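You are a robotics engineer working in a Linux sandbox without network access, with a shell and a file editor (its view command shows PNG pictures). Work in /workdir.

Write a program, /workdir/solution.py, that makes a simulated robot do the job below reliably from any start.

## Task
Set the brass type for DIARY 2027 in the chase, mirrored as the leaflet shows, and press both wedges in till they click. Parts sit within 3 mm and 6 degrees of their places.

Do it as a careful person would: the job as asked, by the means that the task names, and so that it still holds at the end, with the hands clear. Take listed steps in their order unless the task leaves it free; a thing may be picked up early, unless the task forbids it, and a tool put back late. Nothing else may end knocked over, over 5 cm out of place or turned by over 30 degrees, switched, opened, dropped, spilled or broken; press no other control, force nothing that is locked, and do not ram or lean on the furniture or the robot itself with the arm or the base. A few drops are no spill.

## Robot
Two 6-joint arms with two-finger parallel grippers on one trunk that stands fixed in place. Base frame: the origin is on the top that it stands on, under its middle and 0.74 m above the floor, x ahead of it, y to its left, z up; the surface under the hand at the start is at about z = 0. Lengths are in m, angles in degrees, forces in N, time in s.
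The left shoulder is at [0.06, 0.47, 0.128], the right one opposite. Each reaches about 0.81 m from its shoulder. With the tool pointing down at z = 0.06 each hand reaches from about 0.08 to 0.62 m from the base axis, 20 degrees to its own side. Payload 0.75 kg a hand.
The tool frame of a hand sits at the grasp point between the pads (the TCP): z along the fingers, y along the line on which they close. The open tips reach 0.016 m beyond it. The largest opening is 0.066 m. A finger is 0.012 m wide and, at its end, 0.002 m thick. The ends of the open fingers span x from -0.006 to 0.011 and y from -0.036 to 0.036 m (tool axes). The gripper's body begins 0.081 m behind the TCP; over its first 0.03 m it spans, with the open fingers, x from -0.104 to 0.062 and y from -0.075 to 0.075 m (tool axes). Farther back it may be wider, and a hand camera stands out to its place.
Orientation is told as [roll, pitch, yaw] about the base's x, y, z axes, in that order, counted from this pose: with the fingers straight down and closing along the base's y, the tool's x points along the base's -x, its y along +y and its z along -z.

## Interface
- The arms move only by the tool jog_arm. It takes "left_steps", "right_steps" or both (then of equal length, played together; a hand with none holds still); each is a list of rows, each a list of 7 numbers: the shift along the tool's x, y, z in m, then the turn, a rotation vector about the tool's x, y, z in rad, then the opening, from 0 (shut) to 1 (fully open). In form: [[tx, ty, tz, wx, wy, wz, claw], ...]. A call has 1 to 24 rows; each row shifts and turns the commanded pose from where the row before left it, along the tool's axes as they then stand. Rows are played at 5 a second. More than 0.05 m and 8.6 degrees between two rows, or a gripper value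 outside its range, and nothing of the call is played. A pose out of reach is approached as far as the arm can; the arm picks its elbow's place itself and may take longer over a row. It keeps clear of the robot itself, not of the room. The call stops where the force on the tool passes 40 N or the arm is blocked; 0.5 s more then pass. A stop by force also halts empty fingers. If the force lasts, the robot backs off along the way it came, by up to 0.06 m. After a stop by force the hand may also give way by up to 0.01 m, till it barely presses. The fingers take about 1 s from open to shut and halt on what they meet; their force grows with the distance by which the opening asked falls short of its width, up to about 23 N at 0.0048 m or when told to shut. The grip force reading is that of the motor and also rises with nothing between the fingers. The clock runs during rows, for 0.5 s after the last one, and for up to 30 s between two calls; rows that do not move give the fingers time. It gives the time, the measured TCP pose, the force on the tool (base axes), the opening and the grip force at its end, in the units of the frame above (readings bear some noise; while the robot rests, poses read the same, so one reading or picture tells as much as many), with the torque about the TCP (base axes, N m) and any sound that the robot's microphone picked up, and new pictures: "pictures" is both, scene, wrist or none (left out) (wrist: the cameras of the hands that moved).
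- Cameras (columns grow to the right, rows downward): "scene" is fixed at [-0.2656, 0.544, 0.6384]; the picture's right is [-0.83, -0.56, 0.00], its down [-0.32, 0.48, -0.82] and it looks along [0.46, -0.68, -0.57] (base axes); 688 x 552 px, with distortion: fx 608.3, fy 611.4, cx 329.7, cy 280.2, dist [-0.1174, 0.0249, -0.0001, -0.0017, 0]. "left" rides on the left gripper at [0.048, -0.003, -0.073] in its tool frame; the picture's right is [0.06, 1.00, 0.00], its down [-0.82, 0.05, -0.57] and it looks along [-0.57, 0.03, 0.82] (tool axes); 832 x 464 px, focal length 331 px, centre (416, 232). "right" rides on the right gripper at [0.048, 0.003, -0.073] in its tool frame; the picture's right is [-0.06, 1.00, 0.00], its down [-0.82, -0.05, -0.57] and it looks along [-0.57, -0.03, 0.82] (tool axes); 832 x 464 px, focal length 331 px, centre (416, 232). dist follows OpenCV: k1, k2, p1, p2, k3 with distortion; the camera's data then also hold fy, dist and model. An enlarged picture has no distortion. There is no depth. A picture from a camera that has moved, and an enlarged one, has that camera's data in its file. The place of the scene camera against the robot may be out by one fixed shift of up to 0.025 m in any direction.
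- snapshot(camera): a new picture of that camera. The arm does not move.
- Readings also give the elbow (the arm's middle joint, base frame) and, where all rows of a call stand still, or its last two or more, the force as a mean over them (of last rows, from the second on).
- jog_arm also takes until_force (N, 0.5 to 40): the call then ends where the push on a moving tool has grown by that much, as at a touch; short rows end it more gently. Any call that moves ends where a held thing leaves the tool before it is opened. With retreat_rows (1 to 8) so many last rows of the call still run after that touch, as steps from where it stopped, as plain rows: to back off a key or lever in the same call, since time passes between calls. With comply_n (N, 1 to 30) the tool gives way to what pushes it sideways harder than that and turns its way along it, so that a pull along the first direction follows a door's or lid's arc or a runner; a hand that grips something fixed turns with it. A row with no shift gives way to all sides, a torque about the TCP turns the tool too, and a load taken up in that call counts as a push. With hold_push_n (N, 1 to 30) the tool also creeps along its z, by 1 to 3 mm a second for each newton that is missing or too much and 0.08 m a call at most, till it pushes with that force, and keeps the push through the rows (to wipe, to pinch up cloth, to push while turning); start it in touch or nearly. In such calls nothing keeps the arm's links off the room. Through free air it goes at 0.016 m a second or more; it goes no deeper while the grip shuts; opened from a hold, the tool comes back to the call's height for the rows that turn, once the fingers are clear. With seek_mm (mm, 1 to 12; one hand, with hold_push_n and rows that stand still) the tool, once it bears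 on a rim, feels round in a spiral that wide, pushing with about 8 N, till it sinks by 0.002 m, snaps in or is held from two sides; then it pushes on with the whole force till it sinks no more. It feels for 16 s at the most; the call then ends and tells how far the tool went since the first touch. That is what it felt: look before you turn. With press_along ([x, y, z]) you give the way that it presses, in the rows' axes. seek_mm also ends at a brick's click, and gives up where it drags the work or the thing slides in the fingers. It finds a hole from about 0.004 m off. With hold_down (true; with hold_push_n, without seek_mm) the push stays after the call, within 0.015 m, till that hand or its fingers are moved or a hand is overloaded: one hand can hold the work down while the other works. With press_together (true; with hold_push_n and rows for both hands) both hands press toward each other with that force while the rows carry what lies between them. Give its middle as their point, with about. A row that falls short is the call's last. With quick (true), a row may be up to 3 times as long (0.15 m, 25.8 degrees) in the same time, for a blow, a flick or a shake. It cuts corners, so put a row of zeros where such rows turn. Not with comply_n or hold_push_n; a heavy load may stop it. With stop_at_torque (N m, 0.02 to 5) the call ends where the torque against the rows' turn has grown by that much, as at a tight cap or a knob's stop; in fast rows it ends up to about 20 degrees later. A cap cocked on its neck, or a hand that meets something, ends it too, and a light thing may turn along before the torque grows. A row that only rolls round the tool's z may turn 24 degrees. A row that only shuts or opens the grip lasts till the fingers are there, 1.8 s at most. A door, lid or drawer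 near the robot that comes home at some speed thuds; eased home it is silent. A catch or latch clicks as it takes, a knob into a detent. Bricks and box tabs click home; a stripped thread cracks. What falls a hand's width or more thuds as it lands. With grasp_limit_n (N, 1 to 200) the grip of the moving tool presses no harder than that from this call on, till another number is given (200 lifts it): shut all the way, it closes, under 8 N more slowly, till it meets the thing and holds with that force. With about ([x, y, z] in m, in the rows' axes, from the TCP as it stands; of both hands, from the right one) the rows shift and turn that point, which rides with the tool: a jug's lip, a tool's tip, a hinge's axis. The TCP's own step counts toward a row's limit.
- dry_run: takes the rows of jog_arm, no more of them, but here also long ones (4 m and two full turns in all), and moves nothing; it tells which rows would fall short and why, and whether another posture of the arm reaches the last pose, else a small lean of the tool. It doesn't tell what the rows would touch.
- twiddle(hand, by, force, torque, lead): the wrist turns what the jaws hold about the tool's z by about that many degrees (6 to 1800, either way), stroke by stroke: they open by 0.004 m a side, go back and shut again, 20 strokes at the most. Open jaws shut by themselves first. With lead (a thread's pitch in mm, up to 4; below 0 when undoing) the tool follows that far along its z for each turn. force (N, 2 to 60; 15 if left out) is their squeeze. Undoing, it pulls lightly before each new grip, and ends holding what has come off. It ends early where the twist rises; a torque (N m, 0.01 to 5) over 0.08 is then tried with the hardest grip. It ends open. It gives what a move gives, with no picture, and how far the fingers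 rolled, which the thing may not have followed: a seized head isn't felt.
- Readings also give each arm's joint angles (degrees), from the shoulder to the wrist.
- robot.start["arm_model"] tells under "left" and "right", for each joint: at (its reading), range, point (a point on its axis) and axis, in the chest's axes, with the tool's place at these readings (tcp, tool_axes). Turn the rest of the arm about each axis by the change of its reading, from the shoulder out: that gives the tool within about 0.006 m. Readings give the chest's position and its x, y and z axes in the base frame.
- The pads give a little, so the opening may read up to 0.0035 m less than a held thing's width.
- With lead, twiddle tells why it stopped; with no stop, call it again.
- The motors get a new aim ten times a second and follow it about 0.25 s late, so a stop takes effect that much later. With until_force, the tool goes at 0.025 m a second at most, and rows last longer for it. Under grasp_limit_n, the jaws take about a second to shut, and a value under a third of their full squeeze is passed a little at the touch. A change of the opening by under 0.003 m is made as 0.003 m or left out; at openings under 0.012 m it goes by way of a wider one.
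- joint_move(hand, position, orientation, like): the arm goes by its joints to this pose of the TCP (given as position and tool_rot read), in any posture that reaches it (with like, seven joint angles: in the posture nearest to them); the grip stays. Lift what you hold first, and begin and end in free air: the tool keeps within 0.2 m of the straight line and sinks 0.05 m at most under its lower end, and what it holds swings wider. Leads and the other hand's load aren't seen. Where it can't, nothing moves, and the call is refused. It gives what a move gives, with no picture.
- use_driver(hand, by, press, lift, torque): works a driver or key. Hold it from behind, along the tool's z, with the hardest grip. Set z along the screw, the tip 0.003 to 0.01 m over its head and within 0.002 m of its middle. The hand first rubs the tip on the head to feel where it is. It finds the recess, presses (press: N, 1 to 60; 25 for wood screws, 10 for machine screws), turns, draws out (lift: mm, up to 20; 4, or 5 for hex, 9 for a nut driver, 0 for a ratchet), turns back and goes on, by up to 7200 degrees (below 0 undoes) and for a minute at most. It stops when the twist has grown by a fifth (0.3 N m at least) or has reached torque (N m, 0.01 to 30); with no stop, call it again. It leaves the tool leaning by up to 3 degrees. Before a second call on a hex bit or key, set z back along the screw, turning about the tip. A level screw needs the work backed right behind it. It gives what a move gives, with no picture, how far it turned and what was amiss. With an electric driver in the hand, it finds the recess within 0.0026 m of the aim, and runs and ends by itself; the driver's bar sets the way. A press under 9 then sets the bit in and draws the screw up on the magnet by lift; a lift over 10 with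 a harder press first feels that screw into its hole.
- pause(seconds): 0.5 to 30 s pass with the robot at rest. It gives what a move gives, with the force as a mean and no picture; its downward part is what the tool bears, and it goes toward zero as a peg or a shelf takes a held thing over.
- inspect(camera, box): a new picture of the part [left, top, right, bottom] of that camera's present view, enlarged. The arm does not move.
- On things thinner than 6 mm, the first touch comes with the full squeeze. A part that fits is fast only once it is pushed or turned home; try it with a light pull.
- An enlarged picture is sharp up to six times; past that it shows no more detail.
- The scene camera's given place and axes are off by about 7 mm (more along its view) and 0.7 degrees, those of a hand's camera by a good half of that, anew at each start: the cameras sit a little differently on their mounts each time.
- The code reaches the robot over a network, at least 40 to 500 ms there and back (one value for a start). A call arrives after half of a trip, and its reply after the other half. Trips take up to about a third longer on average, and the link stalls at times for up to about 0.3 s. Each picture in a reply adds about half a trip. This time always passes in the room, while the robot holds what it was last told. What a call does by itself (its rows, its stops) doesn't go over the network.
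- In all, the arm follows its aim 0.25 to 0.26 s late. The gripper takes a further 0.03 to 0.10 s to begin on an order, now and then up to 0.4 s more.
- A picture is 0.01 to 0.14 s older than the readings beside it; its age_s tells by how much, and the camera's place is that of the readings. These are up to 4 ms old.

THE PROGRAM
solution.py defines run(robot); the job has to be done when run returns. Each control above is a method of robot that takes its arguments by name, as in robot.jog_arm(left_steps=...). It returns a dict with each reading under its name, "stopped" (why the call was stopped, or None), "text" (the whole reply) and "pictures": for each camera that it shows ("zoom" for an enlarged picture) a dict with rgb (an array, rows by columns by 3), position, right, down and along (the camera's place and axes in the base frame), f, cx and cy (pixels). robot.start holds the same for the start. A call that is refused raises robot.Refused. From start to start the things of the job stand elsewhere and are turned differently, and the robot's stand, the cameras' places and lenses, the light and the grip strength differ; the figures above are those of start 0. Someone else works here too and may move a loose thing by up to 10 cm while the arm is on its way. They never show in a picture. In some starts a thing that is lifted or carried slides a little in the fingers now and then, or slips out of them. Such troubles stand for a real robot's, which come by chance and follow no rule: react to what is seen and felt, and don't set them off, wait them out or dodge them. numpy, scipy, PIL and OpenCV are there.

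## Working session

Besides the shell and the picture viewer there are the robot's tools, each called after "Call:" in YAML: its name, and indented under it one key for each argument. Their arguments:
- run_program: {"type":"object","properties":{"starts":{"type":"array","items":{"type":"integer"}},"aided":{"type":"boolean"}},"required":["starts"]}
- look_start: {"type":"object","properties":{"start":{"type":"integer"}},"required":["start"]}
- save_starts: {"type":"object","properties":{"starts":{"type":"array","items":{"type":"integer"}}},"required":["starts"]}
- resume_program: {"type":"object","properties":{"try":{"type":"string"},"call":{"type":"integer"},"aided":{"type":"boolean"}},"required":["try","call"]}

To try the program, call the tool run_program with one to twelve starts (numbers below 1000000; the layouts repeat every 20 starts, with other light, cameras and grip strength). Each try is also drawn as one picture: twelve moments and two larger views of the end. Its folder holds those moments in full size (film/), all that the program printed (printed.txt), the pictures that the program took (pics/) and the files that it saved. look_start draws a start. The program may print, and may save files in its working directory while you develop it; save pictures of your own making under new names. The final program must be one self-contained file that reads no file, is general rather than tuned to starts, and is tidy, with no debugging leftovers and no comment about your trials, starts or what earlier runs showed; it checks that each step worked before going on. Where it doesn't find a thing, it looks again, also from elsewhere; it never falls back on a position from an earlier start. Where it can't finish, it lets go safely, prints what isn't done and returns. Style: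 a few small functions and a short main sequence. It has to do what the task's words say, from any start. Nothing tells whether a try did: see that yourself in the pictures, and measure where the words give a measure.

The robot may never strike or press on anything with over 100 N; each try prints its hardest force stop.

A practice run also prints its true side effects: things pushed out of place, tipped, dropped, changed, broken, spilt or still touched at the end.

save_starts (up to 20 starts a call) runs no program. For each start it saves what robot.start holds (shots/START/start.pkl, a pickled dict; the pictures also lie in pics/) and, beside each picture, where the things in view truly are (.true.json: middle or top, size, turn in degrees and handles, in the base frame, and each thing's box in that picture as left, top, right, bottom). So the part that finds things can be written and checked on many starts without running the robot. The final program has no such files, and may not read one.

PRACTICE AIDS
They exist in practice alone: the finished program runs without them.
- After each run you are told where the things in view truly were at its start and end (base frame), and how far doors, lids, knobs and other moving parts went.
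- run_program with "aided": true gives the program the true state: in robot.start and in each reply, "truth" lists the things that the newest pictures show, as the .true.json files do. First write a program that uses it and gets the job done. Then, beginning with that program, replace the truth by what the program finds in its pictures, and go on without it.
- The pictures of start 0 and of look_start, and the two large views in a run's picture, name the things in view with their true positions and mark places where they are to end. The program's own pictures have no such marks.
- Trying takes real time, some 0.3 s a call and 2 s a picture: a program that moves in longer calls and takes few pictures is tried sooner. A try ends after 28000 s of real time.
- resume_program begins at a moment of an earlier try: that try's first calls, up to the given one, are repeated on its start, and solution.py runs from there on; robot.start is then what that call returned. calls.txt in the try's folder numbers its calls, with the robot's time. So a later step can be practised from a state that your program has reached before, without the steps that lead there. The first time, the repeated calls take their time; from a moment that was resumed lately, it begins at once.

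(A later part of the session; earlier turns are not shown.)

```bash
cd /workdir && sed -n 420,870p solution.py
```

```text
def base_margins():
    """The space round the arm bases into which the robot may refuse to move a hand."""
    return [block(shift(0.072, y), [0.079, 0.089, 0.084], 0.016) for y in (0.47, -0.47)]


def finger_section(height):
    """How far a finger extends along x and y, at a height above its end (mm)."""
    return (-5.1 - 0.36 * height, 5.1 + 0.19 * height), (0.1 * height, min(1.5 + 0.5 * height, 42))


def balls_in(low, high, radius):
    axes = [np.linspace(a + radius, b - radius, int((b - a) / radius / 1.8) + 1) for a, b in zip(low, high)]
    return [[*centre, radius + 4] for centre in itertools.product(*axes)]


@functools.lru_cache
def hand_balls(opening):
    """Balls (x, y, z, radius) that fill the hand, in the grip's frame."""
    balls = (balls_in([-33, -75, -130], [27, 75, -95], 14) + balls_in([-107, -38, -155], [-25, 38, -97], 14)
             + balls_in([22, -24, -130], [59, 24, -86], 12) + [[0, 0, z, 42] for z in (-150, -185, -216)])
    for height in (0, 3, 6, 10, 15, 20, 26, 33, 41, 50, 60, 72, 85):
        (x0, x1), (y0, y1) = finger_section(height)
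        radius = 0.12 * height
        for x, y, side in itertools.product(np.linspace(x0 + radius, x1 - radius, 3), (y0 + radius, y1 - radius), (1, -1)):
            balls.append([x, side * (opening / MM / 2 + y), -height, radius])
    return np.array(balls) * MM


def distances(points, radii, blocks, far=30 * MM):
    """How far each ball is from the nearest block, up to `far`."""
    nearest = np.full(points.shape[:-1], far)
    radii = np.broadcast_to(radii, nearest.shape)
    low, high = points.reshape(-1, 3).min(0), points.reshape(-1, 3).max(0)
    for item in blocks:
        extent = np.abs(item.pose[:3, :3]) @ item.half + item.radius + far
        centre = item.pose[:3, 3]
        if np.all(centre + extent + radii.max() > low) and np.all(centre - extent - radii.max() < high):
            near = points[..., 2] - radii < centre[2] + extent[2]
            outside = np.abs((points[near] - centre) @ item.pose[:3, :3]) - item.half
            distance = norm(np.maximum(outside, 0), axis=1) + np.minimum(outside.max(1), 0)
            nearest[near] = np.minimum(nearest[near], distance - item.radius - radii[near])
    return nearest


def hand_clearance(grips, opening, blocks, load=np.zeros((0, 4))):
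    balls = np.r_[hand_balls(opening), load]
    points = balls[:, :3] @ np.swapaxes(grips[:, :3, :3], 1, 2) + grips[:, None, :3, 3]
    return distances(points, balls[:, 3], blocks).min(1)


def forearm_clearance(arm, joints, blocks):
    tools, elbows = forward(joints + arm.offsets, arm.shoulder)
    wrists = tools[:, :3, 3] - WRIST * tools[:, :3, 2]
    return distances(np.linspace(elbows, wrists, 6), 0.04, blocks).min(0)


def clearance(arm, joints, blocks):
    load = np.zeros((0, 4))
    if arm.held:
        half = SHAPES[arm.held.name].half
        load = np.c_[apply(arm.in_hand, corners(-half, half)), np.full(8, 2 * MM)]
    return np.minimum(hand_clearance(arm.grip(joints), arm.opening, blocks, load), forearm_clearance(arm, joints, blocks))


def route(arm, goal, blocks):
    """Gives joint angles to sweep through, ending at the goal, that keep the arm clear."""
    start = arm.joints
    margins = np.minimum(clearance(arm, np.array([start, goal]), blocks) - 2 * MM, 15 * MM)

    def passable(way):
        path = np.concatenate([np.linspace(a, b, int(np.abs(b - a).max() / (2.5 * DEG)) + 3)
                               for a, b in zip([start] + way, way)])
        spots = arm.grip(path)[:, :3, 3]
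        needed = np.min([margin + 0.1 * norm(spots - end, axis=1) for margin, end in zip(margins, spots[[0, -1]])], 0)
        return (leeway(path).min() > min(0, *leeway(path[[0, -1]])) - 2 * DEG
                and np.all(clearance(arm, path, blocks) >= np.minimum(needed, 15 * MM)))

    def ways():
        yield [goal]
        for rise in (0.03, 0.06, 0.1, 0.15):
            lifted = [arm.solve(shift(z=rise) @ arm.grip(joints)) for joints in (start, goal)]
            yield [(start + goal + lifted[0] + lifted[1]) / 4 - [0, rise, 0, 0, 0, 0], goal]
            yield lifted + [goal]
        rng = np.random.default_rng(0)
        for scale in np.linspace(0.1, 0.5, 200):
            yield [start + (goal - start) * part + rng.normal(0, scale, 6) for part in (0.2, 0.8)] + [goal]

    for way in ways():
        if passable(way):
            return way
    raise Trouble(f"no clear way for the {arm.name} arm")


# ---------------------------------------------------------------- the arms

class Trouble(Exception):
    """A step did not go as planned."""


def tool_steps(joints, shoulder):
    """The shifts and turns, in the tool's axes, that lead through a list of joint angles."""
    tools = forward(joints, shoulder)[0]
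    return np.array([np.r_[step[:3, 3], vector_of(step)] for step in inverse(tools[:-1]) @ tools[1:]])


def lag_causes(joints, sense):
    """For each joint: a constant, the torque of the arm's weight, the sense of its last move, and their product."""
    tools, elbows = forward(joints + 1e-4 * np.eye(7, 6), 0)
    moment = elbows[:, 2] + tools[:, 2] @ [-0.018, 0, -0.228, 1.5]
    torque = 9.8 * (moment[:6] - moment[6]) / 1e-4
    return np.c_[np.ones(6), torque, sense, sense * np.abs(torque)]


class Lag:
    """Learns, with a Kalman filter, how far weight and friction leave each joint off its command."""

    def __init__(self):
        self.terms = np.radians([[0, 0, -0.12, 0], [0.1, -0.15, -0.5, -0.07], [0, -0.12, -0.25, -0.05],
                                 [0, -0.4, -0.1, -0.05], [0, -0.3, -0.2, 0], [0, 0, -0.1, 0]])
        self.doubt = np.tile(np.diag(np.radians([0.3, 0.03, 0.15, 0.02]) ** 2), (6, 1, 1))
        self.joints, self.sense, self.leftover = np.zeros((3, 6))

    def expected(self, joints, sense):
        nearness = (sense == self.sense) * np.exp(-np.abs(joints - self.joints) / DEG)
        return (lag_causes(joints, sense) * self.terms).sum(1) + nearness * self.leftover

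    def learn(self, joints, sense, lag):
        causes = lag_causes(joints, sense) * np.abs(sense)[:, None]
        self.doubt[:, 0, 0] += (0.06 * DEG) ** 2 + (0.005 * (joints - self.joints)) ** 2
        spread = np.einsum("jab,jb->ja", self.doubt, causes)
        gain = spread / ((causes * spread).sum(1) + (0.22 * DEG) ** 2)[:, None]
        self.terms += gain * np.clip(lag - (causes * self.terms).sum(1), -DEG, DEG)[:, None]
        self.doubt -= gain[:, :, None] * spread[:, None]
        self.joints, self.sense, self.leftover = joints, sense, lag - (causes * self.terms).sum(1)


class Arm:
    """One arm. Its poses are those of the grip: the middle between the ends of the two fingers."""

    def __init__(self, robot, name):
        self.robot, self.name, self.side = robot, name, 1 if name == "left" else -1
        self.shoulder = np.array([0.06, 0.47 * self.side, 0.128])
        self.offsets, self.tip = np.zeros(6), TIP
        self.lag, self.barred = Lag(), []
        self.opening, self.held, self.synced, self.clicks = FULL_OPENING, None, False, 0
        self.read(robot.start)
        self.command = self.joints.copy()
        picture = robot.start["pictures"][name]
        axes = np.c_[picture["right"], picture["down"], picture["along"]]
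        self.mount = inverse(self.grip()) @ pose(Rotation.from_matrix(axes).as_matrix(), picture["position"])
        self.focal, self.frame = picture["f"], np.array(picture["rgb"].shape[1::-1])

    def read(self, reply):
        self.reply = reply
        axes = Rotation.from_euler("xyz", reply[self.name + "_tool_rot"], degrees=True).as_matrix() @ DOWN
        self.joints = backward(pose(axes, reply[self.name + "_position"]), self.shoulder)
        self.width = reply[self.name + "_grip_width"]
        self.force = np.array(reply.get(self.name + "_mean force", reply[self.name + "_force"]))
        self.clicks += any(sound in str(reply.get("heard")) for sound in ("snap", "click"))

    def leans(self):
        return self.force[2] > 7

    def grip(self, joints=None):
        return forward((self.joints if joints is None else joints) + self.offsets, self.shoulder)[0] @ self.tip

    def solve(self, grip):
        return backward(grip @ inverse(self.tip), self.shoulder) - self.offsets

    def spare(self, joints):
        """The angle that is left to the joint limits, and to postures that the arm has failed to reach."""
        return np.min([leeway(joints)] + [np.abs(joints - other).max(-1) - 8 * DEG for other in self.barred], 0)

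    def allowed(self, grips, opening):
        """Asks the robot whether it would take the grip through these poses, coming from above."""
        way_in = np.linspace(self.command, self.solve(shift(z=50 * MM) @ grips[0]), 8)
        rows = np.insert(tool_steps(np.r_[way_in, self.solve(grips)], self.shoulder), 6, opening / FULL_OPENING, axis=1)
        with contextlib.suppress(self.robot.Refused):
            return "fall short" not in self.robot.dry_run(**{self.name + "_steps": rows.tolist()})["text"]

    def sync(self):
        """Makes the commanded pose known again by a joint move to a pose just above the present one."""
        joints = np.clip(self.joints - [0, 2 * DEG, 0, 0, 0, 0], JOINT_LOW, JOINT_HIGH)
        tool = forward(joints, self.shoulder)[0]
        like = np.insert(np.degrees(joints) * [-self.side, 1, 1, -self.side, 1, -self.side], 2, 0)
        angles = Rotation.from_matrix(tool[:3, :3] @ DOWN).as_euler("xyz", degrees=True)
        with contextlib.suppress(self.robot.Refused):
            self.read(self.robot.joint_move(hand=self.name, position=tool[:3, 3].tolist(), orientation=angles.tolist(),
                                            like=like.tolist()))
            self.command, self.synced = joints, not self.reply["stopped"]

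    def play(self, commands):
        """Sends commanded joint angles as rows of tool steps."""
        rows = []
        for aim in commands:
            count = int((np.abs(aim - self.command) / np.radians([3, 3, 3.5, 6, 6, 8])).max()) + 1
            while True:
                steps = tool_steps(np.linspace(self.command, aim, count + 1), self.shoulder)
                if norm(steps[:, :3], axis=1).max() < 0.048 and norm(steps[:, 3:], axis=1).max() < 8.4 * DEG:
                    break
                count += 1
            rows += steps.tolist()
            self.command = aim
        rows = [row + [self.opening / FULL_OPENING] for row in rows + [[0.0] * 6] * 2]
        for part in np.array_split(rows, (len(rows) + 23) // 24):
            self.read(self.robot.jog_arm(**{self.name + "_steps": part.tolist()}))
            short = "out of reach" in self.reply["text"]
            if short:
                self.barred.append(self.command)
            if short or self.reply["stopped"]:
                self.command, self.synced = self.joints, False
                raise Trouble(f"the {self.name} arm did not get there: {self.reply['stopped'] or 'out of reach'}")

    def follow(self, path, free=True):
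        """Moves through joint angles, leading each joint by the lag that it shows in free air."""
        commands, command, last, sense = [], self.command, self.joints, np.zeros(6)
        for joints in path:
            moves = np.abs(joints - last) > 0.025 * DEG
            sense = np.where(moves, np.sign(joints - last), sense)
            command = np.where(moves, joints - self.lag.expected(joints, sense), command)
            last = np.where(moves, joints, last)
            commands.append(command)
        self.play(commands)
        if free and not self.leans():
            self.lag.learn(self.joints, sense, self.joints - self.command)

    def sweep(self, goal, pace=1.0):
        """Goes straight through joint space, starting and ending gently."""
        gap = goal - self.joints
        rows = max((np.abs(gap) / np.radians([2, 2, 2.3, 4, 4, 5])).max() / pace, 1)
        self.follow(self.joints + eased(int(np.ceil(rows)))[:, None] * gap)

    def slide(self, goal, stride=8 * MM, free=True):
        """Moves the grip along a straight line."""
        start = self.grip()
        step = step_between(start, goal)
        count = int(np.ceil(max(norm(step[:3]) / stride, norm(step[3:]) / (3 * DEG), 1)))
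        self.follow(self.solve(np.array([nudge(start, step * part) for part in eased(count)])), free=free)

    def settle(self, goal, tolerance=1.2 * MM):
        """Slides to a pose and corrects what the joints' friction leaves over."""
        for _ in range(5):
            self.slide(goal)
            error = step_between(self.grip(), goal)
            if self.leans() and error[2] < -2.5 * MM:
                raise Trouble(f"the {self.name} hand has come down on something")
            if norm(error * [1, 1, 0.7, 0.02, 0.02, 0.03]) < tolerance:
                break

    def push(self, grip, force):
        """Loads the soft joints so that the grip, resting on something in this pose, pushes with a force."""
        joints = self.solve(grip)
        torques = (self.grip(joints + 1e-4 * np.eye(6))[:, :3, 3] - grip[:3, 3]) @ force / 1e-4
        self.play([joints - self.lag.expected(joints, np.sign(torques)) + torques / JOINT_STIFFNESS])

    def open(self, opening):
        if opening != self.opening:
            self.opening = opening
            self.play([])

    def look(self, zoom=1, middle=(416, 116)):
        if zoom == 1:
            picture = self.robot.snapshot(camera=self.name)["pictures"][self.name]
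        else:
            size = np.rint(self.frame / zoom)
            low = np.rint(np.clip(np.array(middle) - size / 2, 0, self.frame - size))
            picture = self.robot.inspect(camera=self.name, box=np.r_[low, low + size].astype(int).tolist())
            picture = picture["pictures"]["zoom"]
        view = View(picture, self.grip() @ self.mount)
        view.arm, view.joints, view.width = self, self.joints, self.width
        self.orient(view)
        return view

    def orient(self, view):
        """Gives a view its camera's pose and blanks the fingers, by the present calibration."""
        view.camera = self.grip(view.joints) @ self.mount
        view.free[:] = 1
        finger = np.array([[x, y, -height] for height in (0, 70) for x, y in itertools.product(*finger_section(height))])
        finger = (finger[:, None] + corners([-0.5, -0.3, 0], [0.5, 0.5, 0.5])).reshape(-1, 3) * MM
        for side in (1, -1):
            view.fill(view.free, apply(inverse(self.mount), (finger + Y * view.width / 2) * [1, side, 1]), 0)

    def aimed(self, target, distance, axes, row=90):
        """The grip's poses, one for each set of axes, that have a target in the free part of the picture."""
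        sight = unit(np.array([0, row - self.frame[1] / 2, self.focal])) * distance
        return pose(axes, target - axes @ apply(self.mount, sight))


# ---------------------------------------------------------------- finding the chase, calibrating on it

def blobs(mask, smallest):
    """The pixels (column, row) of each patch of a mask."""
    _, labels, stats, _ = cv2.connectedComponentsWithStats(mask.astype(np.uint8))
    return [np.argwhere(labels[y:y + h, x:x + w] == k)[:, ::-1] + [x, y]
            for k, (x, y, w, h, area) in enumerate(stats) if k and area >= smallest]


def oblong(points):
    """The middle, the long and short side and the heading of the rectangle round some points."""
    middle, sides, angle = cv2.minAreaRect((points[:, :2] / MM).astype(np.float32))
    return np.array(middle) * MM, max(sides) * MM, min(sides) * MM, (angle + 90 * (sides[1] > sides[0])) * DEG


def doubt(view, flat, height, tilt, yaw):
    """Turns the doubts about a pose in the base frame into a prior in the camera's frame."""
    axes = np.kron(np.eye(2), view.camera[:3, :3])
    return axes.T @ np.diag(1 / np.array([flat, flat, height, tilt, tilt, yaw]) ** 2) @ axes


def spot_chase(view):
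    """Finds the chase by its red label; gives the best fit in the camera's frame, or None."""
    red = (view.redness - 0.6 * view.yellowness > 0.36) & (view.free > 0)
    gap = int(view.f / view.camera[2, 3] * 5 * MM) | 1
    fits = []
    for pixels in blobs(cv2.morphologyEx(red.astype(np.uint8), cv2.MORPH_CLOSE, np.ones((gap, gap))), 60):
        middle, long, short, along = oblong(view.on_plane(pixels, 20 * MM))
        if 45 * MM < long < 78 * MM and 6 * MM < short < 16 * MM:
            for yaw in (along, along + np.pi):
                guess = inverse(view.camera) @ shift(*middle) @ turn(Z, yaw) @ shift(y=-42 * MM)
                guess[:3, 3] *= np.clip(59.5 * MM / long, 0.9, 1.1)
                rough = fit_shape(view, SHAPES["chase"], guess, 7 * MM, (15 * MM, 4 * DEG), tries=60)
                fits.append(fit_shape(view, SHAPES["chase"], rough.pose, 2 * MM))
    return max((fit for fit in fits if fit.score > 0.3 and fit.seen > 70), key=lambda fit: fit.score * fit.seen,
               default=None)


def locate_fingers(arm, views):
    """Finds where the camera sits against the fingertips."""
    fits = []
    for view in views:
        view.free[:] = 1
        fits.append(fit_shape(view, finger_shape(FULL_OPENING), inverse(arm.mount), 9 * MM, (6 * MM, 0.3 * DEG), tries=200))
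    fits = sorted(fits, key=lambda fit: -fit.score)[:len(fits) // 2 + 1]
    steps = [step_between(fits[0].pose, fit.pose) for fit in fits]
    arm.mount = inverse(nudge(fits[0].pose, np.median(steps, axis=0)))
    for view in views:
        arm.orient(view)


def solve_offsets(arms, sightings, chase):
    """Finds the joint offsets that make all sightings of the chase agree; gives its pose and their misfits."""
    sizes = np.r_[np.radians([2.5, 1.5, 1.5, 5, 3, 5]), [0.7 * MM] * 3, [0.3 * DEG] * 3]
    floor = np.diag(np.r_[0.25 * MM, 0.25 * MM, 0.5 * MM, 0.6 * DEG, 0.6 * DEG, 0.15 * DEG] ** 2)
    weights = [np.linalg.cholesky(np.linalg.inv(4 * np.linalg.inv(fit.information) + floor)).T for _, fit in sightings]

    def adopt(values):
        for arm, errors in zip(arms, values[3:].reshape(len(arms), -1) * sizes):
            arm.offsets, arm.tip = errors[:6], nudge(TIP, errors[6:])
        return nudge(chase, np.r_[values[:2] * 0.05, 0, 0, 0, values[2] * 0.2])

    def misfits(values):
        where = adopt(values)
        return np.array([weight @ step_between(fit.pose, inverse(view.arm.grip(view.joints) @ view.arm.mount) @ where)
                         for (view, fit), weight in zip(sightings, weights)])

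    values, trust = np.zeros(3 + len(sizes) * len(arms)), np.ones((len(sightings), 1))
    for _ in range(5):
        values = least_squares(lambda v: np.r_[(misfits(v) * trust).ravel(), v], values, max_nfev=4).x
        errors = norm(misfits(values), axis=1)
        trust = 1 / np.sqrt(1 + (errors[:, None] / max(3, 0.7 * np.median(errors))) ** 2)
    return adopt(values), errors


# ---------------------------------------------------------------- trays and leaflet

CELL = 2 * MM
CHART = np.dstack(np.meshgrid(np.arange(-0.1, 0.72, CELL), np.arange(-0.66, 0.66, CELL), indexing="ij"))


def from_above(view, image, grid, height):
    """Lays an image of a view on a grid at some height; also tells where the view covers the grid."""
    points = apply(inverse(view.camera), np.dstack([grid, np.full(grid.shape[:2], height)]))
    pixels = np.clip(view.pixel(points), -9, 9999)
    seen = sample(cv2.erode(view.free, np.ones((5, 5)), borderValue=0), pixels, cv2.INTER_NEAREST) > 0
    return sample(image, pixels), seen & (points[..., 2] > 0)


def chart(views, measure, height):
    """The mean over all views of a measure, laid on the table."""
    total, count = np.zeros((2,) + CHART.shape[:2])
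    for view in views:
        values, seen = from_above(view, measure(view).astype(np.float32), CHART, height)
        total += values * seen
        count += seen
    return total / np.maximum(count, 1)


def spot_trays(views):
    wood = chart(views, lambda view: (view.redness > 0.2) & (view.yellowness < view.redness + 0.25), 10 * MM) > 0.5
    wood = cv2.morphologyEx(wood.astype(np.uint8), cv2.MORPH_CLOSE, np.ones((5, 5)))
    solid = cv2.morphologyEx(wood, cv2.MORPH_OPEN, np.ones((15, 15)))
    patches = [oblong(CHART[cells[:, 1], cells[:, 0]]) for cells in blobs(solid, 4000)]
    return [shift(*middle) @ turn(Z, yaw) for middle, long, short, yaw in patches
            if abs(long - 0.25) < 0.04 and abs(short - 0.15) < 0.03]


def spot_leaflet(views):
    """Finds the leaflet's lower edge: the nearest long line where grey shade gives way to paper."""
    grey = chart(views, lambda view: view.grey, 0)
    rise = np.gradient(chart(views, lambda view: view.log[..., 1], 0), axis=0)
    edge = np.clip(cv2.dilate(rise, np.ones((3, 1))) / 0.06, 0, 1) * cv2.erode(grey, np.ones((7, 1)))
    lines = []
    for slope in np.arange(-0.26, 0.26, 0.005):
        shear = np.array([[1, 0, 0], [slope, 1, -slope * CHART.shape[1] / 2]])
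        support = cv2.blur(cv2.warpAffine(edge, shear, CHART.shape[1::-1]), (int(0.42 / CELL), 1))
        for row in np.flatnonzero((support.max(1) > 0.5) & (CHART[:, 0, 0] > 0.36)):
            x, y = CHART[row, support[row].argmax()]
            lines.append((support[row].max(), x - slope * y, y, slope))
    if not lines:
        return None
    best = max(lines)[0]
    nearest = min(x for support, x, _, _ in lines if support > 0.8 * best)
    _, x, y, slope = max(line for line in lines if line[1] < nearest + 8 * MM)
    return shift(x, y) @ turn(Z, np.arctan(slope))


# ---------------------------------------------------------------- spotting the loose pieces

PATCH = np.dstack(np.meshgrid(*[np.linspace(-16, 16, 41) * MM] * 2))


def standardised(image):
    return unit((image - image.mean()).ravel())


@functools.lru_cache
def face_templates():
    """Each face at each heading, about its centre of area: names, poses of the type, and images."""
    entries = []
    for name, yaw in itertools.product(FACES, np.radians(range(0, 360, 10))):
        image = np.zeros((205, 205), np.float32)
        rings = [points * MM @ spin(2, yaw)[:2, :2].T for points in SHAPES[name].rings]
        cv2.fillPoly(image, [np.int32(np.rint(points / (0.16 * MM) + 102)) for points in rings], 1)
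        image = cv2.GaussianBlur(cv2.resize(image, (41, 41), interpolation=cv2.INTER_AREA), (0, 0), 0.9)
        centre = np.average(PATCH, (0, 1), np.dstack([image] * 2))
        image = sample(image, (PATCH + centre) / (0.8 * MM) + 20)
        entries.append((name, shift(*-centre) @ turn(Z, yaw), standardised(image)))
    return [np.array(column) for column in zip(*entries)]


def read_face(view, pixels, height):
    """Names the face that shines in a patch of brass: gives the likeness, the name and the type's pose."""
    shine = np.zeros(view.free.shape, np.float32)
    green = view.smooth[pixels[:, 1], pixels[:, 0], 1]
    shine[pixels[:, 1], pixels[:, 0]] = weights = np.maximum(green - 0.42 * green.max(), 0)
    centre = np.average(view.on_plane(pixels, height), 0, weights)
    names, places, images = face_templates()
    likeness = images @ standardised(cv2.GaussianBlur(from_above(view, shine, PATCH + centre[:2], height)[0], (0, 0), 0.6))
    best = likeness.argmax()
    return likeness[best], str(names[best]), shift(*centre - 11.5 * MM * Z) @ places[best]
```

```bash
cd /workdir && sed -n 870,1420p solution.py
```

```text
def patches(bench, view, mask, height):
    """The whole patches of a mask that have the size of a piece, with their middles on the bench."""
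    gap = int(view.f / view.camera[2, 3] * 4 * MM) | 1
    inner = cv2.erode(view.free, np.ones((5, 5)), borderValue=0)
    for pixels in blobs(cv2.morphologyEx(mask.astype(np.uint8), cv2.MORPH_CLOSE, np.ones((gap, gap))), 4 * gap ** 2):
        floor = bench.floor(view.on_plane(pixels.mean(0), height))
        middle, long, short, _ = oblong(view.on_plane(pixels, floor + height))
        spot = np.r_[middle, floor + height]
        if (inner[pixels[:, 1], pixels[:, 0]].all() and 14 * MM < long < 65 * MM and short > 7 * MM
                and unit(view.camera[:3, 3] - spot)[2] > 0.6 and bench.open_ground(spot)):
            yield pixels, spot


def piece_at(name, place, merit):
    return SimpleNamespace(name=name, pose=place, merit=merit, known=False, short=0.0)


def alike(name, a, b, angle=15 * DEG):
    return any(gap_between(a @ twin, b)[1] < angle for twin in SHAPES[name].twins)


@functools.lru_cache
def postures(name):
    """The ways in which a piece can rest on the origin, in steps of 30 degrees."""
    sides = [np.eye(4)] + [turn(axis, angle * DEG) for axis, angle in ((Y, 90), (Y, -90), (X, 90), (X, -90), (X, 180))]
    found = []
    for side, yaw in itertools.product(sides, range(0, 360, 30)):
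        place = shift(z=np.abs(side[2, :3]) @ SHAPES[name].half) @ turn(Z, yaw * DEG) @ side
        if not any(alike(name, place, other) for other in found):
            found.append(place)
    return np.array(found)


def best_match(view, name, guesses):
    fits = [fit_shape(view, SHAPES[name], inverse(view.camera) @ guess, 6 * MM,
                      doubt(view, 8 * MM, 4 * MM, 5 * DEG, 10 * DEG)) for guess in guesses]
    best = max(fits, key=lambda fit: fit.score)
    return piece_at(name, view.camera @ best.pose, best.score)


def spot_wedges(bench, view):
    wedges = [best_match(view, "wedge", shift(*spot - 8 * MM * Z) @ postures("wedge"))
              for _, spot in patches(bench, view, view.red, 8 * MM)]
    return [wedge for wedge in wedges if wedge.merit > 0.33]


def read_patches(bench, view, mask):
    for pixels, spot in patches(bench, view, mask, 12 * MM):
        likeness, name, place = read_face(view, pixels, spot[2] + 11 * MM)
        yield piece_at(name, place, likeness) if likeness > 0.8 else piece_at("brass", shift(*spot), likeness / 2)


def spot_types(bench, view):
    """Types by name, and other brass. Two that touch make one patch, so a listed type is looked for in it first."""
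    named = [piece for piece in read_patches(bench, view, view.brass) if piece.name in FACES]
    rest, stayed = np.uint8(view.brass), []
    for piece in bench.loose:
        if (piece.name in FACES and piece.pose[2, 2] > 0.9 and view.shows(piece.pose[:3, 3], 15 * MM)
                and not any(together(piece, other) for other in named)):
            found, half = best_match(view, piece.name, [piece.pose]), SHAPES[piece.name].half + 1.5 * MM
            if found.merit > 0.36:
                view.fill(rest, apply(inverse(view.camera) @ found.pose, corners(-half, half)), 0)
                stayed.append(piece_at(piece.name, found.pose, 0.8))
    return stayed + list(read_patches(bench, view, rest))


def quad_likeness(view):
    """High where grey is surrounded by edges of two directions."""
    slope = np.dstack(np.gradient(cv2.GaussianBlur(view.log[..., 1], (0, 0), 0.8)))
    size = norm(slope, axis=2, keepdims=True)
    a, b = np.moveaxis(unit(slope) * size ** 2 / (size ** 2 + 0.012 ** 2), 2, 0)
    width = view.f / view.camera[2, 3] * 11 * MM
    aa, bb, ab = [cv2.GaussianBlur(product, (0, 0), width) for product in (a * a, b * b, a * b)]
    plain = view.grey & (view.smooth[..., 1] > 55) & (size[..., 0] < 0.015)
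    return (aa + bb - np.hypot(aa - bb, 2 * ab)) * cv2.GaussianBlur(np.float32(plain), (0, 0), width / 2)


def grey_on_top(view, place):
    spots = place[:3, 3] + [(x, y, 10 * MM) for x, y in PATCH[12:29:2, 12:29:2].reshape(-1, 2)]
    pixels = view.pixel(apply(inverse(view.camera), spots))[None]
    free = sample(view.free, pixels, cv2.INTER_NEAREST) > 0
    return sample(np.float32(view.grey), pixels)[free].sum() >= 0.8 * free.sum()


def spot_quads(bench, views, others):
    """Places where the outline of the quad fits, the likeliest first."""
    likeness = chart(views, quad_likeness, 14 * MM)
    peaks = np.argwhere((likeness > 0.01) & (likeness == cv2.dilate(likeness, np.ones((11, 11)))))
    spots = [np.r_[CHART[tuple(peak)], 0] for peak in sorted(peaks, key=lambda peak: -likeness[tuple(peak)])]
    spots = [spot + Z * (bench.floor(spot) + 10 * MM) for spot in spots
             if bench.open_ground(spot) and all(norm(spot[:2] - piece.pose[:2, 3]) > 25 * MM for piece in others)]
    quads = []
    for spot in spots[:12]:
        view = min(views, key=lambda view: norm(view.camera[:3, 3] - spot) - view.shows(spot, 20 * MM))
        quad = best_match(view, "quad", [shift(*spot) @ turn(Z, yaw * DEG) for yaw in range(0, 90, 18)])
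        if quad.merit > 0.25 and grey_on_top(view, quad.pose) and bench.open_ground(quad.pose[:3, 3]):
            quads.append(quad)
    return distinct(quads)


def together(a, b):
    return norm(a.pose[:2, 3] - b.pose[:2, 3]) < 17 * MM


def distinct(pieces):
    """Keeps the best of the sightings at each place."""
    kept = []
    for piece in sorted(pieces, key=lambda piece: -piece.merit):
        if not any(together(piece, other) for other in kept):
            kept.append(piece)
    return kept


# ---------------------------------------------------------------- looking round the bench

class Bench:
    """The two arms and what is known of the things before them."""

    def __init__(self, robot):
        self.robot, self.arms = robot, [Arm(robot, "left"), Arm(robot, "right")]
        self.chase, self.busy = None, None
        self.loose, self.placed, self.trays, self.squeezes = [], [], [], []
        self.dropped, self.shaken, self.tackled = set(), set(), []
        self.unseen = [block(np.eye(4), [1, 1, 0.035])]
        self.leaflet = leaflet_blocks(shift(0.44), 0.45)

    def clicks(self):
        return sum(arm.clicks for arm in self.arms)

    def blocks(self, without=None):
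        return self.solids(without) + base_margins()

    def solids(self, without=None):
        blocks = fixtures() + self.unseen + self.leaflet + [item for tray in self.trays for item in tray_blocks(tray)]
        if self.chase is not None:
            blocks += chase_blocks(self.chase)
        return blocks + self.pieces(without)

    def pieces(self, without=None):
        """Boxes round the pieces; the poses of those that are set count from the chase."""
        return [block(frame @ piece.pose, SHAPES[piece.name].half)
                for frame, group in ((np.eye(4), self.loose), (self.chase, self.placed))
                for piece in group if piece is not without]

    def row(self, line):
        return [piece for piece in self.placed if piece.pose[1, 3] * line > 0]

    def on_chase(self, spot):
        return np.all(np.abs(apply(inverse(self.chase), spot)[:2]) < CHASE_HALF[:2])

    def floor(self, spot):
        """The height of what a piece at this spot would rest on."""
        for piece in self.placed:
            half, offset = SHAPES[piece.name].half, apply(inverse(self.chase @ piece.pose), spot)
            if offset[2] > half[2] and np.all(np.abs(offset[:2]) < half[:2]):
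                return spot[2] - offset[2] + half[2]
        if self.on_chase(spot):
            x, y = np.abs(apply(inverse(self.chase), spot)[:2])
            return self.chase[2, 3] + (SLOT_FLOOR if x < SLOT_END and abs(y - SLOT_SIDE) < 7 * MM else RIM)
        inside = any(np.all(np.abs(apply(inverse(tray), spot)[:2]) < [0.125, 0.075]) for tray in self.trays)
        return 8 * MM * inside

    def room(self, spots, without=None):
        """How far spots on the table or in a tray are from anything that stands up from there."""
        standing = [item for item in self.blocks(without) if item.pose[2, 3] + item.half[2] + item.radius > 10 * MM]
        return distances(np.c_[spots[:, :2], np.full(len(spots), 10 * MM)], 0, standing, 0.1)

    def open_ground(self, spot):
        """Tells whether a loose piece could lie at a spot; on the chase it can only after a drop."""
        taken = [block(self.chase, [*CHASE_HALF[:2], 0.1])]
        if self.dropped:
            taken = [block(self.chase @ shift(y=42 * MM), [28 * MM, 0, 24 * MM])]
            taken += [block(self.chase @ piece.pose, SHAPES[piece.name].half - 3 * MM) for piece in self.placed]
        gap = distances(np.array([[*spot[:2], max(spot[2], 15 * MM)]]), 0, fixtures()[1:] + self.leaflet + taken)[0]
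        return -0.08 < spot[0] < 0.64 and abs(spot[1]) < 0.6 and gap > 5 * MM

    def travel(self, arm, joints):
        """Takes an arm to joint angles through free air, with the other arm out of its way."""
        if self.busy not in (None, arm):
            self.park(self.busy)
        self.busy = arm
        if not arm.synced:
            arm.sync()
        for aim in route(arm, joints, self.blocks()):
            arm.sweep(aim, 1.0 if arm.held else 1.4)

    def park(self, arm):
        self.travel(arm, arm.solve(pose(DOWN, [0.28, 0.46 * arm.side, 0.2])))
        self.busy = None


def chase_blocks(chase):
    bars = [block(chase @ shift((x0 + x1) / 2, (y0 + y1) / 2), [(x1 - x0) / 2, (y1 - y0) / 2, RIM])
            for x0, x1, y0, y1 in CHASE_BARS]
    return bars + [block(chase, CHASE_HALF)]


def leaflet_blocks(foot, half_width=0.215):
    """The leaflet leans back from its lower edge, which runs along the y axis of `foot`."""
    return [block(foot @ turn(Y, 27 * DEG) @ shift(0.045, 0, 0.15), [0.05, half_width, 0.155]),
            block(foot @ shift(0.14, 0, 0.05), [0.06, half_width, 0.05])]


def tray_blocks(tray):
    rims = [block(tray @ shift(x, y, 7 * MM), half) for sign in (1, -1)
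            for x, y, half in ((sign * 0.122, 0, [4 * MM, 0.075, 7 * MM]), (0, sign * 0.072, [0.125, 4 * MM, 7 * MM]))]
    return rims + [block(tray @ shift(z=4 * MM), [0.125, 0.075, 4 * MM])]


def viewpoints(bench, arm, target, distance, yaws=range(0, 360, 15), rolls=range(-30, 31, 10)):
    """Joint angles from which an arm can look at a target, and how slanting each look is."""
    yaw, roll, pitch = np.radians(list(itertools.product(yaws, rolls, range(-30, 50, 7)))).T
    grips = arm.aimed(target, distance, spin(2, yaw) @ spin(0, roll) @ spin(1, pitch) @ DOWN)
    joints = arm.solve(grips)
    slant = np.arccos(unit((grips @ arm.mount)[:, :3, 3] - target)[:, 2])
    keep = (arm.spare(joints) > 2 * DEG) & (slant < 48 * DEG)
    if keep.any():
        keep[keep] = clearance(arm, joints[keep], bench.blocks()) > 12 * MM
    return joints[keep], slant[keep]


def overview(bench, arm, target, distance=0.4):
    """A wide picture of a band of the table, or None where the arm can't get one."""
    joints, slant = viewpoints(bench, arm, np.array(target), distance, yaws=[0])
    if len(joints):
        bench.travel(arm, joints[np.argmin(slant)])
        return arm.look(1.6)


def first_sighting(bench, arm):
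    spots = [(x, y * arm.side, 0.02) for y in (0.06, 0.3) for x in (0.24, 0.15, 0.33, 0.42, 0.06, 0.51)]
    for spot in ([] if bench.chase is None else [bench.chase[:3, 3]]) + spots:
        view = overview(bench, arm, spot, 0.35)
        fit = view and spot_chase(view)
        if fit:
            return view, fit
    raise Trouble(f"the {arm.name} hand's camera does not find the chase")


def level(place):
    return shift(*place[:2, 3]) @ turn(Z, heading(place))


def tour_chase(bench, arm):
    """Looks at the chase from many postures, refining the arm's calibration on the way."""
    sightings = [first_sighting(bench, arm)]
    views = [sightings[0][0]]
    bench.chase = level(views[0].camera @ sightings[0][1].pose)
    for distance in itertools.islice(itertools.cycle((0.27, 0.21, 0.24)), 14):
        joints, slant = viewpoints(bench, arm, apply(bench.chase, [0, 0.015, 0.02]), distance)
        novelty = np.min([norm((joints - view.joints) * [1, 1.5, 1.5, 1.5, 1.5, 0.5], axis=1) for view in views], 0)
        bench.travel(arm, joints[np.argmax(novelty - 1.2 * slant ** 2 - 0.12 * norm(joints - arm.joints, axis=1))])
        views.append(arm.look(1.6))
        if len(views) in (2, 5):
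            locate_fingers(arm, views)
        fit = spot_chase(views[-1])
        if fit:
            sightings.append((views[-1], fit))
            bench.chase, errors = solve_offsets([arm], sightings, bench.chase)
            if (errors < 4).sum() >= 7:
                return [sighting for sighting, error in zip(sightings, errors) if error < 8]
    raise Trouble(f"the {arm.name} arm's views of the chase do not agree")


def calibrate(bench):
    bench.park(bench.arms[1])
    sightings = [sighting for arm in bench.arms for sighting in tour_chase(bench, arm)]
    bench.chase, errors = solve_offsets(bench.arms, sightings, bench.chase)
    if np.percentile(errors, 70) > 6:
        raise Trouble("the two arms' views of the chase do not agree")


def survey_views(bench, distance=0.4, across=(0.27,), along=(0.03, 0.14, 0.25, 0.36, 0.47, 0.58)):
    arms = sorted(bench.arms, key=lambda arm: arm is not bench.busy)
    views = [overview(bench, arm, (x, y * arm.side, 0.015), distance) for arm in arms for y in across for x in along]
    return [view for view in views if view]


def take_stock(bench, views):
    """Renews the list of loose pieces where the views show the table."""
    fresh = distinct(piece for view in views for piece in spot_wedges(bench, view) + spot_types(bench, view))
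    unseen = [piece for piece in bench.loose
              if piece.name == "quad" or not any(view.shows(piece.pose[:3, 3], 22 * MM) for view in views)]
    bench.loose = fresh + [piece for piece in unseen if not any(together(piece, other) for other in fresh)]


def survey(bench, for_quad=True, **pattern):
    views = survey_views(bench, **pattern)
    if bench.unseen:
        foot = spot_leaflet(views)
        bench.leaflet = bench.leaflet if foot is None else leaflet_blocks(foot)
        bench.trays, bench.unseen = spot_trays(views), []
    take_stock(bench, views)
    if for_quad:
        bench.loose += spot_quads(bench, views, bench.loose)[:3]


# ---------------------------------------------------------------- examining a piece

QUAD_EVIDENCE = 7


def occluders(view, blocks):
    return [(inverse(view.camera) @ item.pose, -item.half, item.half) for item in blocks]


def surroundings(bench, view, piece):
    """The boxes that may hide parts of a piece: its neighbours and the bars of the chase."""
    near = [item for item in bench.pieces(piece) + chase_blocks(bench.chase)
            if norm(item.pose[:3, 3] - piece.pose[:3, 3]) < 0.08]
    return occluders(view, [block(item.pose, item.half - 0.7 * MM) for item in near])


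def laid_flat(bench, view, name, place):
    """The nearest pose, along the line of sight, in which a piece rests on one of its sides."""
    up = place[:3, np.abs(place[2, :3]).argmax()]
    axes = rotation_of(np.cross(up * np.sign(up[2]), Z)) @ place[:3, :3]
    height = bench.floor(place[:3, 3]) + np.abs(axes[2]) @ SHAPES[name].half
    return pose(axes, view.on_plane(view.pixel(apply(inverse(view.camera), place[:3, 3])), height))


def may_lean(bench, place):
    """Tells whether anything stands near enough to a piece to prop it up."""
    itself = min(bench.loose, key=lambda piece: gap_between(piece.pose, place)[0], default=None)
    return bench.room(place[None, :3, 3], itself)[0] < 19 * MM


def fit_piece(bench, view, name, guess, boxes):
    """Fits a piece as resting flat, or as leaning on something where that is clearly better."""
    shape, to_camera = SHAPES[name], inverse(view.camera)
    free = fit_shape(view, shape, to_camera @ guess, 11 * MM, doubt(view, 10 * MM, 4 * MM, 10 * DEG, 12 * DEG), boxes, 120)
    flat = fit_shape(view, shape, to_camera @ laid_flat(bench, view, name, view.camera @ free.pose), 3 * MM,
                     doubt(view, 4 * MM, 2 * MM, 0.5 * DEG, 10 * DEG), boxes)
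    fit = free if flat.score < 0.88 * free.score and may_lean(bench, view.camera @ free.pose) else flat
    found = piece_at(name, view.camera @ fit.pose, fit.score)
    found.evidence = (fit.score - 0.2) * fit.seen * (1 if fit is flat else 0.85)
    if name in FACES:
        relief = np.concatenate([np.linspace(a, b, 6) for a, b in ring(shape.rings[0])])
        pixels = view.pixel(apply(fit.pose, np.c_[relief, np.full(len(relief), 10.8)] * MM))[None]
        redness, yellowness = sample(view.redness, pixels), sample(view.yellowness, pixels)
        found.evidence += 15 * np.mean((redness < 0.24) & (yellowness - redness > 0.25))
    if name == "quad" and not grey_on_top(view, found.pose):
        found.merit = found.evidence = 0
    return found


def polish(bench, view, piece, boxes, rounds=8):
    """Fits a piece again and again from slightly shaken poses, and keeps the best."""
    rng = np.random.default_rng(0)
    best = fit_piece(bench, view, piece.name, piece.pose, boxes)
    for _ in range(rounds):
        guess = nudge(best.pose, rng.normal(0, [3 * MM, 3 * MM, 3 * MM, 10 * DEG, 10 * DEG, 6 * DEG]))
        best = max(best, fit_piece(bench, view, piece.name, guess, boxes), key=lambda fit: fit.evidence)
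    return best


def home_in(bench, view, quad):
    """Searches round a guess at the quad's place, since from afar a rim or shadow beside it can be taken for it."""
    spots = [quad.pose[:3, 3] + [x, y, 0] for x, y in itertools.product(np.linspace(-32, 32, 6) * MM, repeat=2)]
    best = max((fit_piece(bench, view, "quad", shift(*spot[:2], bench.floor(spot + Z) + 10 * MM) @ turn(Z, yaw * DEG), ())
                for spot in spots for yaw in (0, 22, 45, 68)), key=lambda fit: fit.evidence)
    if best.evidence > QUAD_EVIDENCE:
        quad.pose = best.pose
        bench.loose = [piece for piece in bench.loose if piece is quad or not together(piece, quad)]


def believable(found):
    """Less of a fit will do for a type that lies on its side, whose face hardly shows."""
    return found.merit > (0.17 if found.name in FACES and found.pose[2, 2] < 0.7 else 0.26)


def approach(bench, spot, earlier=()):
    """Brings a camera close to a spot, from another side than the earlier views; gives its arm, or None."""
    options = []
    for arm, distance in itertools.product(bench.arms, (0.19, 0.26)):
        joints, slant = viewpoints(bench, arm, spot, distance, range(0, 360, 30), (-20, 0, 20))
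        sights = unit((arm.grip(joints) @ arm.mount)[:, :3, 3] - spot)
        novelty = np.min([norm(sights - unit(view.camera[:3, 3] - spot), axis=1) for view in earlier] or [0], 0)
        costs = (np.abs(slant - 0.3) - 2 * novelty + 4 * distance + 0.05 * norm(joints - arm.joints, axis=1)
                 + norm(spot - arm.shoulder) + 0.1 * (arm is not bench.busy))
        options += [(cost, arm, angles) for cost, angles in zip(costs, joints)]
    if not options:
        return None
    _, arm, joints = min(options, key=lambda option: option[0])
    bench.travel(arm, joints)
    return arm


def close_up(arm, spot, width=0.13):
    ahead = apply(inverse(arm.grip() @ arm.mount), spot)
    zoom = np.clip(arm.frame[0] * ahead[2] / arm.focal / width, 2, 6)
    return arm.look(zoom, ahead[:2] / ahead[2] * arm.focal + arm.frame / 2)


def leaders(rivals, totals):
    """The few best rivals that differ from one another, and their evidence."""
    order = np.argsort(-totals)
    order = [k for n, k in enumerate(order)
             if not any(alike(rivals[k].name, rivals[k].pose, rivals[j].pose, 30 * DEG) for j in order[:n])]
    return [rivals[k] for k in order[:5]], totals[order[:5]]


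def examine(bench, arm, piece, name):
    """Tells whether a piece is the one named, and if so measures its pose, looking from more sides while in doubt."""
    spot = piece.pose[:3, 3]
    views = [close_up(arm, spot)]
    tilts = [np.eye(4)]
    if may_lean(bench, piece.pose):
        tilts += [shift(z=5 * MM) @ turn(axis, 25 * DEG) for axis in (X, -X, Y, -Y)]
    guesses = [piece.pose] if piece.name in FACES else [shift(*spot[:2], bench.floor(spot)) @ tilt @ posture
                                                        for tilt in tilts for posture in postures(name)]
    boxes = surroundings(bench, views[0], piece)
    rivals = [fit_piece(bench, views[0], name, guess, boxes) for guess in guesses]
    rivals, totals = leaders(rivals, np.array([rival.evidence for rival in rivals]))
    totals[:] = 0
    while True:
        fits = [polish(bench, views[-1], rival, boxes) for rival in rivals]
        rivals = [max(fit, rival, key=lambda one: one.evidence) for fit, rival in zip(fits, rivals)]
        rivals, totals = leaders(rivals, totals + [fit.evidence for fit in fits])
        faint = totals[0] < len(views) * (QUAD_EVIDENCE if name == "quad" else 3)
        if len(rivals) == 1 or totals[0] - totals[1] > 4 or faint or len(views) == 4:
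            break
        views.append(close_up(approach(bench, spot, views) or arm, spot))
        boxes = surroundings(bench, views[-1], piece)
    best = rivals[0]
    if not (believable(best) and bench.open_ground(best.pose[:3, 3])) or (name == "quad" and (faint or best.merit < 0.42)):
        return False
    piece.name, piece.pose = name, best.pose
    return True


# ---------------------------------------------------------------- choosing a grip

HOVER, POISED, PLAY = 45 * MM, 15 * MM, 13 * MM
Move = collections.namedtuple("Move", "arm grip play seat stop")


@functools.lru_cache
def grips_for(name):
    """Grips in a piece's frame: across each pair of its sides, coming from all round."""
    tips = shift(z={"quad": 4.5, "wedge": 5}.get(name, 3.5) * MM)
    across = [tips @ turn(Z, yaw * DEG) for yaw in (0, 90, 180, 270)] + [turn(X, 90 * DEG), turn(X, -90 * DEG)]
    return np.array([frame @ turn(Y, lean * DEG) @ pose(DOWN) for frame in across for lean in range(0, 360, 5)])


def span(name, grip):
    return round(2 * np.abs(grip[:3, 1]) @ SHAPES[name].half, 4)


def stations(grips):
    """Where the hand has to be for a grip: backed off from it, at it, and above it."""
    return np.array([grips @ shift(z=-HOVER), grips, shift(z=HOVER) @ grips])


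def effort(arm, grips):
    """Prices grips in the base frame by their lean and by the nearness of joint limits."""
    lean = np.arccos(np.clip(-grips[..., 2, 2], -1, 1))
    costs = np.full(lean.shape, np.inf)
    sane = (lean < 58 * DEG) & (np.abs(grips[..., 2, 1]) < 0.55) & (grips[..., 2, :] @ [-0.108, 0, -0.096, 1] > 0)
    spare = arm.spare(arm.solve(stations(grips[sane]))).min(0)
    costs[sane] = np.where(spare > 2 * DEG, (lean[sane] / (30 * DEG)) ** 2 + 2 * np.exp(-spare / (6 * DEG)), np.inf)
    return costs


def hazard(arm, grip, opening, blocks):
    ends = stations(grip)
    grips = np.r_[ends, (ends[::2] + 2 * grip) / 3, (2 * ends[::2] + grip) / 3]
    gap = min(hand_clearance(grips, opening, blocks).min(), forearm_clearance(arm, arm.solve(ends), blocks).min())
    return 2 * np.exp(-gap / (2 * MM)) if gap > 0.7 * MM else np.inf


def prices(bench, name, place, blocks=None, wanted=True, play=PLAY):
    """The cost, for each arm, of each grip on a piece in some pose; with blocks, what is in the way counts too."""
    grips = grips_for(name)
    costs = np.where(wanted, [effort(arm, place @ grips) for arm in bench.arms], np.inf)
    for side, k in np.argwhere(np.isfinite(costs)) if blocks else ():
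        costs[side, k] += hazard(bench.arms[side], place @ grips[k], span(name, grips[k]) + play, blocks)
    return costs


def taking_prices(bench, piece, play):
    """Prices the grips on a piece where it lies; close to an arm's base, the robot is asked what it allows."""
    lowest = piece.pose[2, 3] - np.abs(piece.pose[2, :3]) @ SHAPES[piece.name].half
    place = shift(z=max(bench.floor(piece.pose[:3, 3]) - lowest, 0)) @ piece.pose
    costs = prices(bench, piece.name, place, bench.blocks(piece), play=play)
    if np.isinf(costs).all():
        costs = prices(bench, piece.name, place, bench.solids(piece), play=play)
        for side, k in np.argwhere(np.isfinite(costs)):
            grip = grips_for(piece.name)[k]
            if not bench.arms[side].allowed(stations(place @ grip), span(piece.name, grip) + play):
                costs[side, k] = np.inf
    return costs


def blindness(arm, grips):
    """Prices grips in the chase's frame by how little of the chase the hand's camera sees past the fingers."""
    cameras, edges = inverse(grips @ arm.mount), SHAPES["chase"].edges
    x, y, z = np.moveaxis(edges[:, :3] @ np.swapaxes(cameras[:, :3, :3], 1, 2) + cameras[:, None, :3, 3], -1, 0)
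    return 6 * np.exp(-((np.abs(x) < 0.6 * z) & (-0.62 * z < y) & (y < -0.15 * z)).sum(1) / 12)


def free_spots(bench, piece):
    """Points on the table or in a tray that are well away from everything but this piece."""
    spots = np.array([(x, y, 0) for x in np.arange(0.1, 0.48, 0.025) for y in np.arange(-0.36, 0.37, 0.025)
                      if np.hypot(x, y) > 0.15])
    room = np.minimum(bench.room(spots, piece), 50 * MM)
    chosen = []
    for spot in spots[np.argsort(0.02 * norm(spots - bench.chase[:3, 3], axis=1) - room)[:(room > 26 * MM).sum()]]:
        if all(norm(spot - other) > 0.045 for other in chosen):
            chosen.append(spot)
    return [spot + Z * bench.floor(spot) for spot in chosen]


def free_places(bench, piece):
    """Poses in which a piece could be set down: the handiest way up, as it lies now, or any way if it is upside down."""
    up = piece.pose[2, :3]
    steady = [posture @ twin for posture in postures(piece.name) for twin in SHAPES[piece.name].twins
              if (abs(posture[2, 0]) if piece.name == "wedge" else posture[2, 2]) > 0.9
              or (posture @ twin)[2, :3] @ up > 0.9 or up[2] < -0.7]
    return [shift(*spot) @ posture for spot in free_spots(bench, piece) for posture in steady]


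def cost_to_go(setting, stops):
    """For each arm and grip, the cost of reaching the seat with it: at once, or by up to two more stops."""
    for _ in range(2):
        setting = np.minimum(setting, (20 + stops + (stops + setting).min((1, 2), keepdims=True)).min(0))
    return setting


def plan(bench, piece, seat, play, regrasp_cost):
    """Gives an arm, a grip, and either the seat or a pose on the table from which the seat is easier to reach."""
    name, grips, blocks = piece.name, grips_for(piece.name), bench.blocks(piece)
    seats = [seat @ twin for twin in SHAPES[name].twins]
    taking = taking_prices(bench, piece, play)
    setting = np.array([prices(bench, name, bench.chase @ one, blocks, np.abs(grips[:, 1, 1]) > 0.9)
                        + [blindness(arm, shift(z=POISED) @ one @ grips) for arm in bench.arms] for one in seats])
    twin, side, k = np.unravel_index(np.argmin(taking + setting), setting.shape)
    best = (taking + setting).min(), Move(bench.arms[side], grips[k], play, seat=seats[twin], stop=None)
    if best[0] < regrasp_cost:
        return best[1]
    places = free_places(bench, piece)
    rough = np.array([prices(bench, name, place) for place in places])
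    onward = cost_to_go(setting.min(0), rough)

    def total(place, here):
        return regrasp_cost + 2 * norm(place[:3, 3] - bench.chase[:3, 3]) + (taking + here).min() + (here + onward).min()

    for cost, place, here in sorted(zip(map(total, places, rough), places, rough), key=lambda option: option[0])[:150]:
        if cost + 1 >= best[0]:
```

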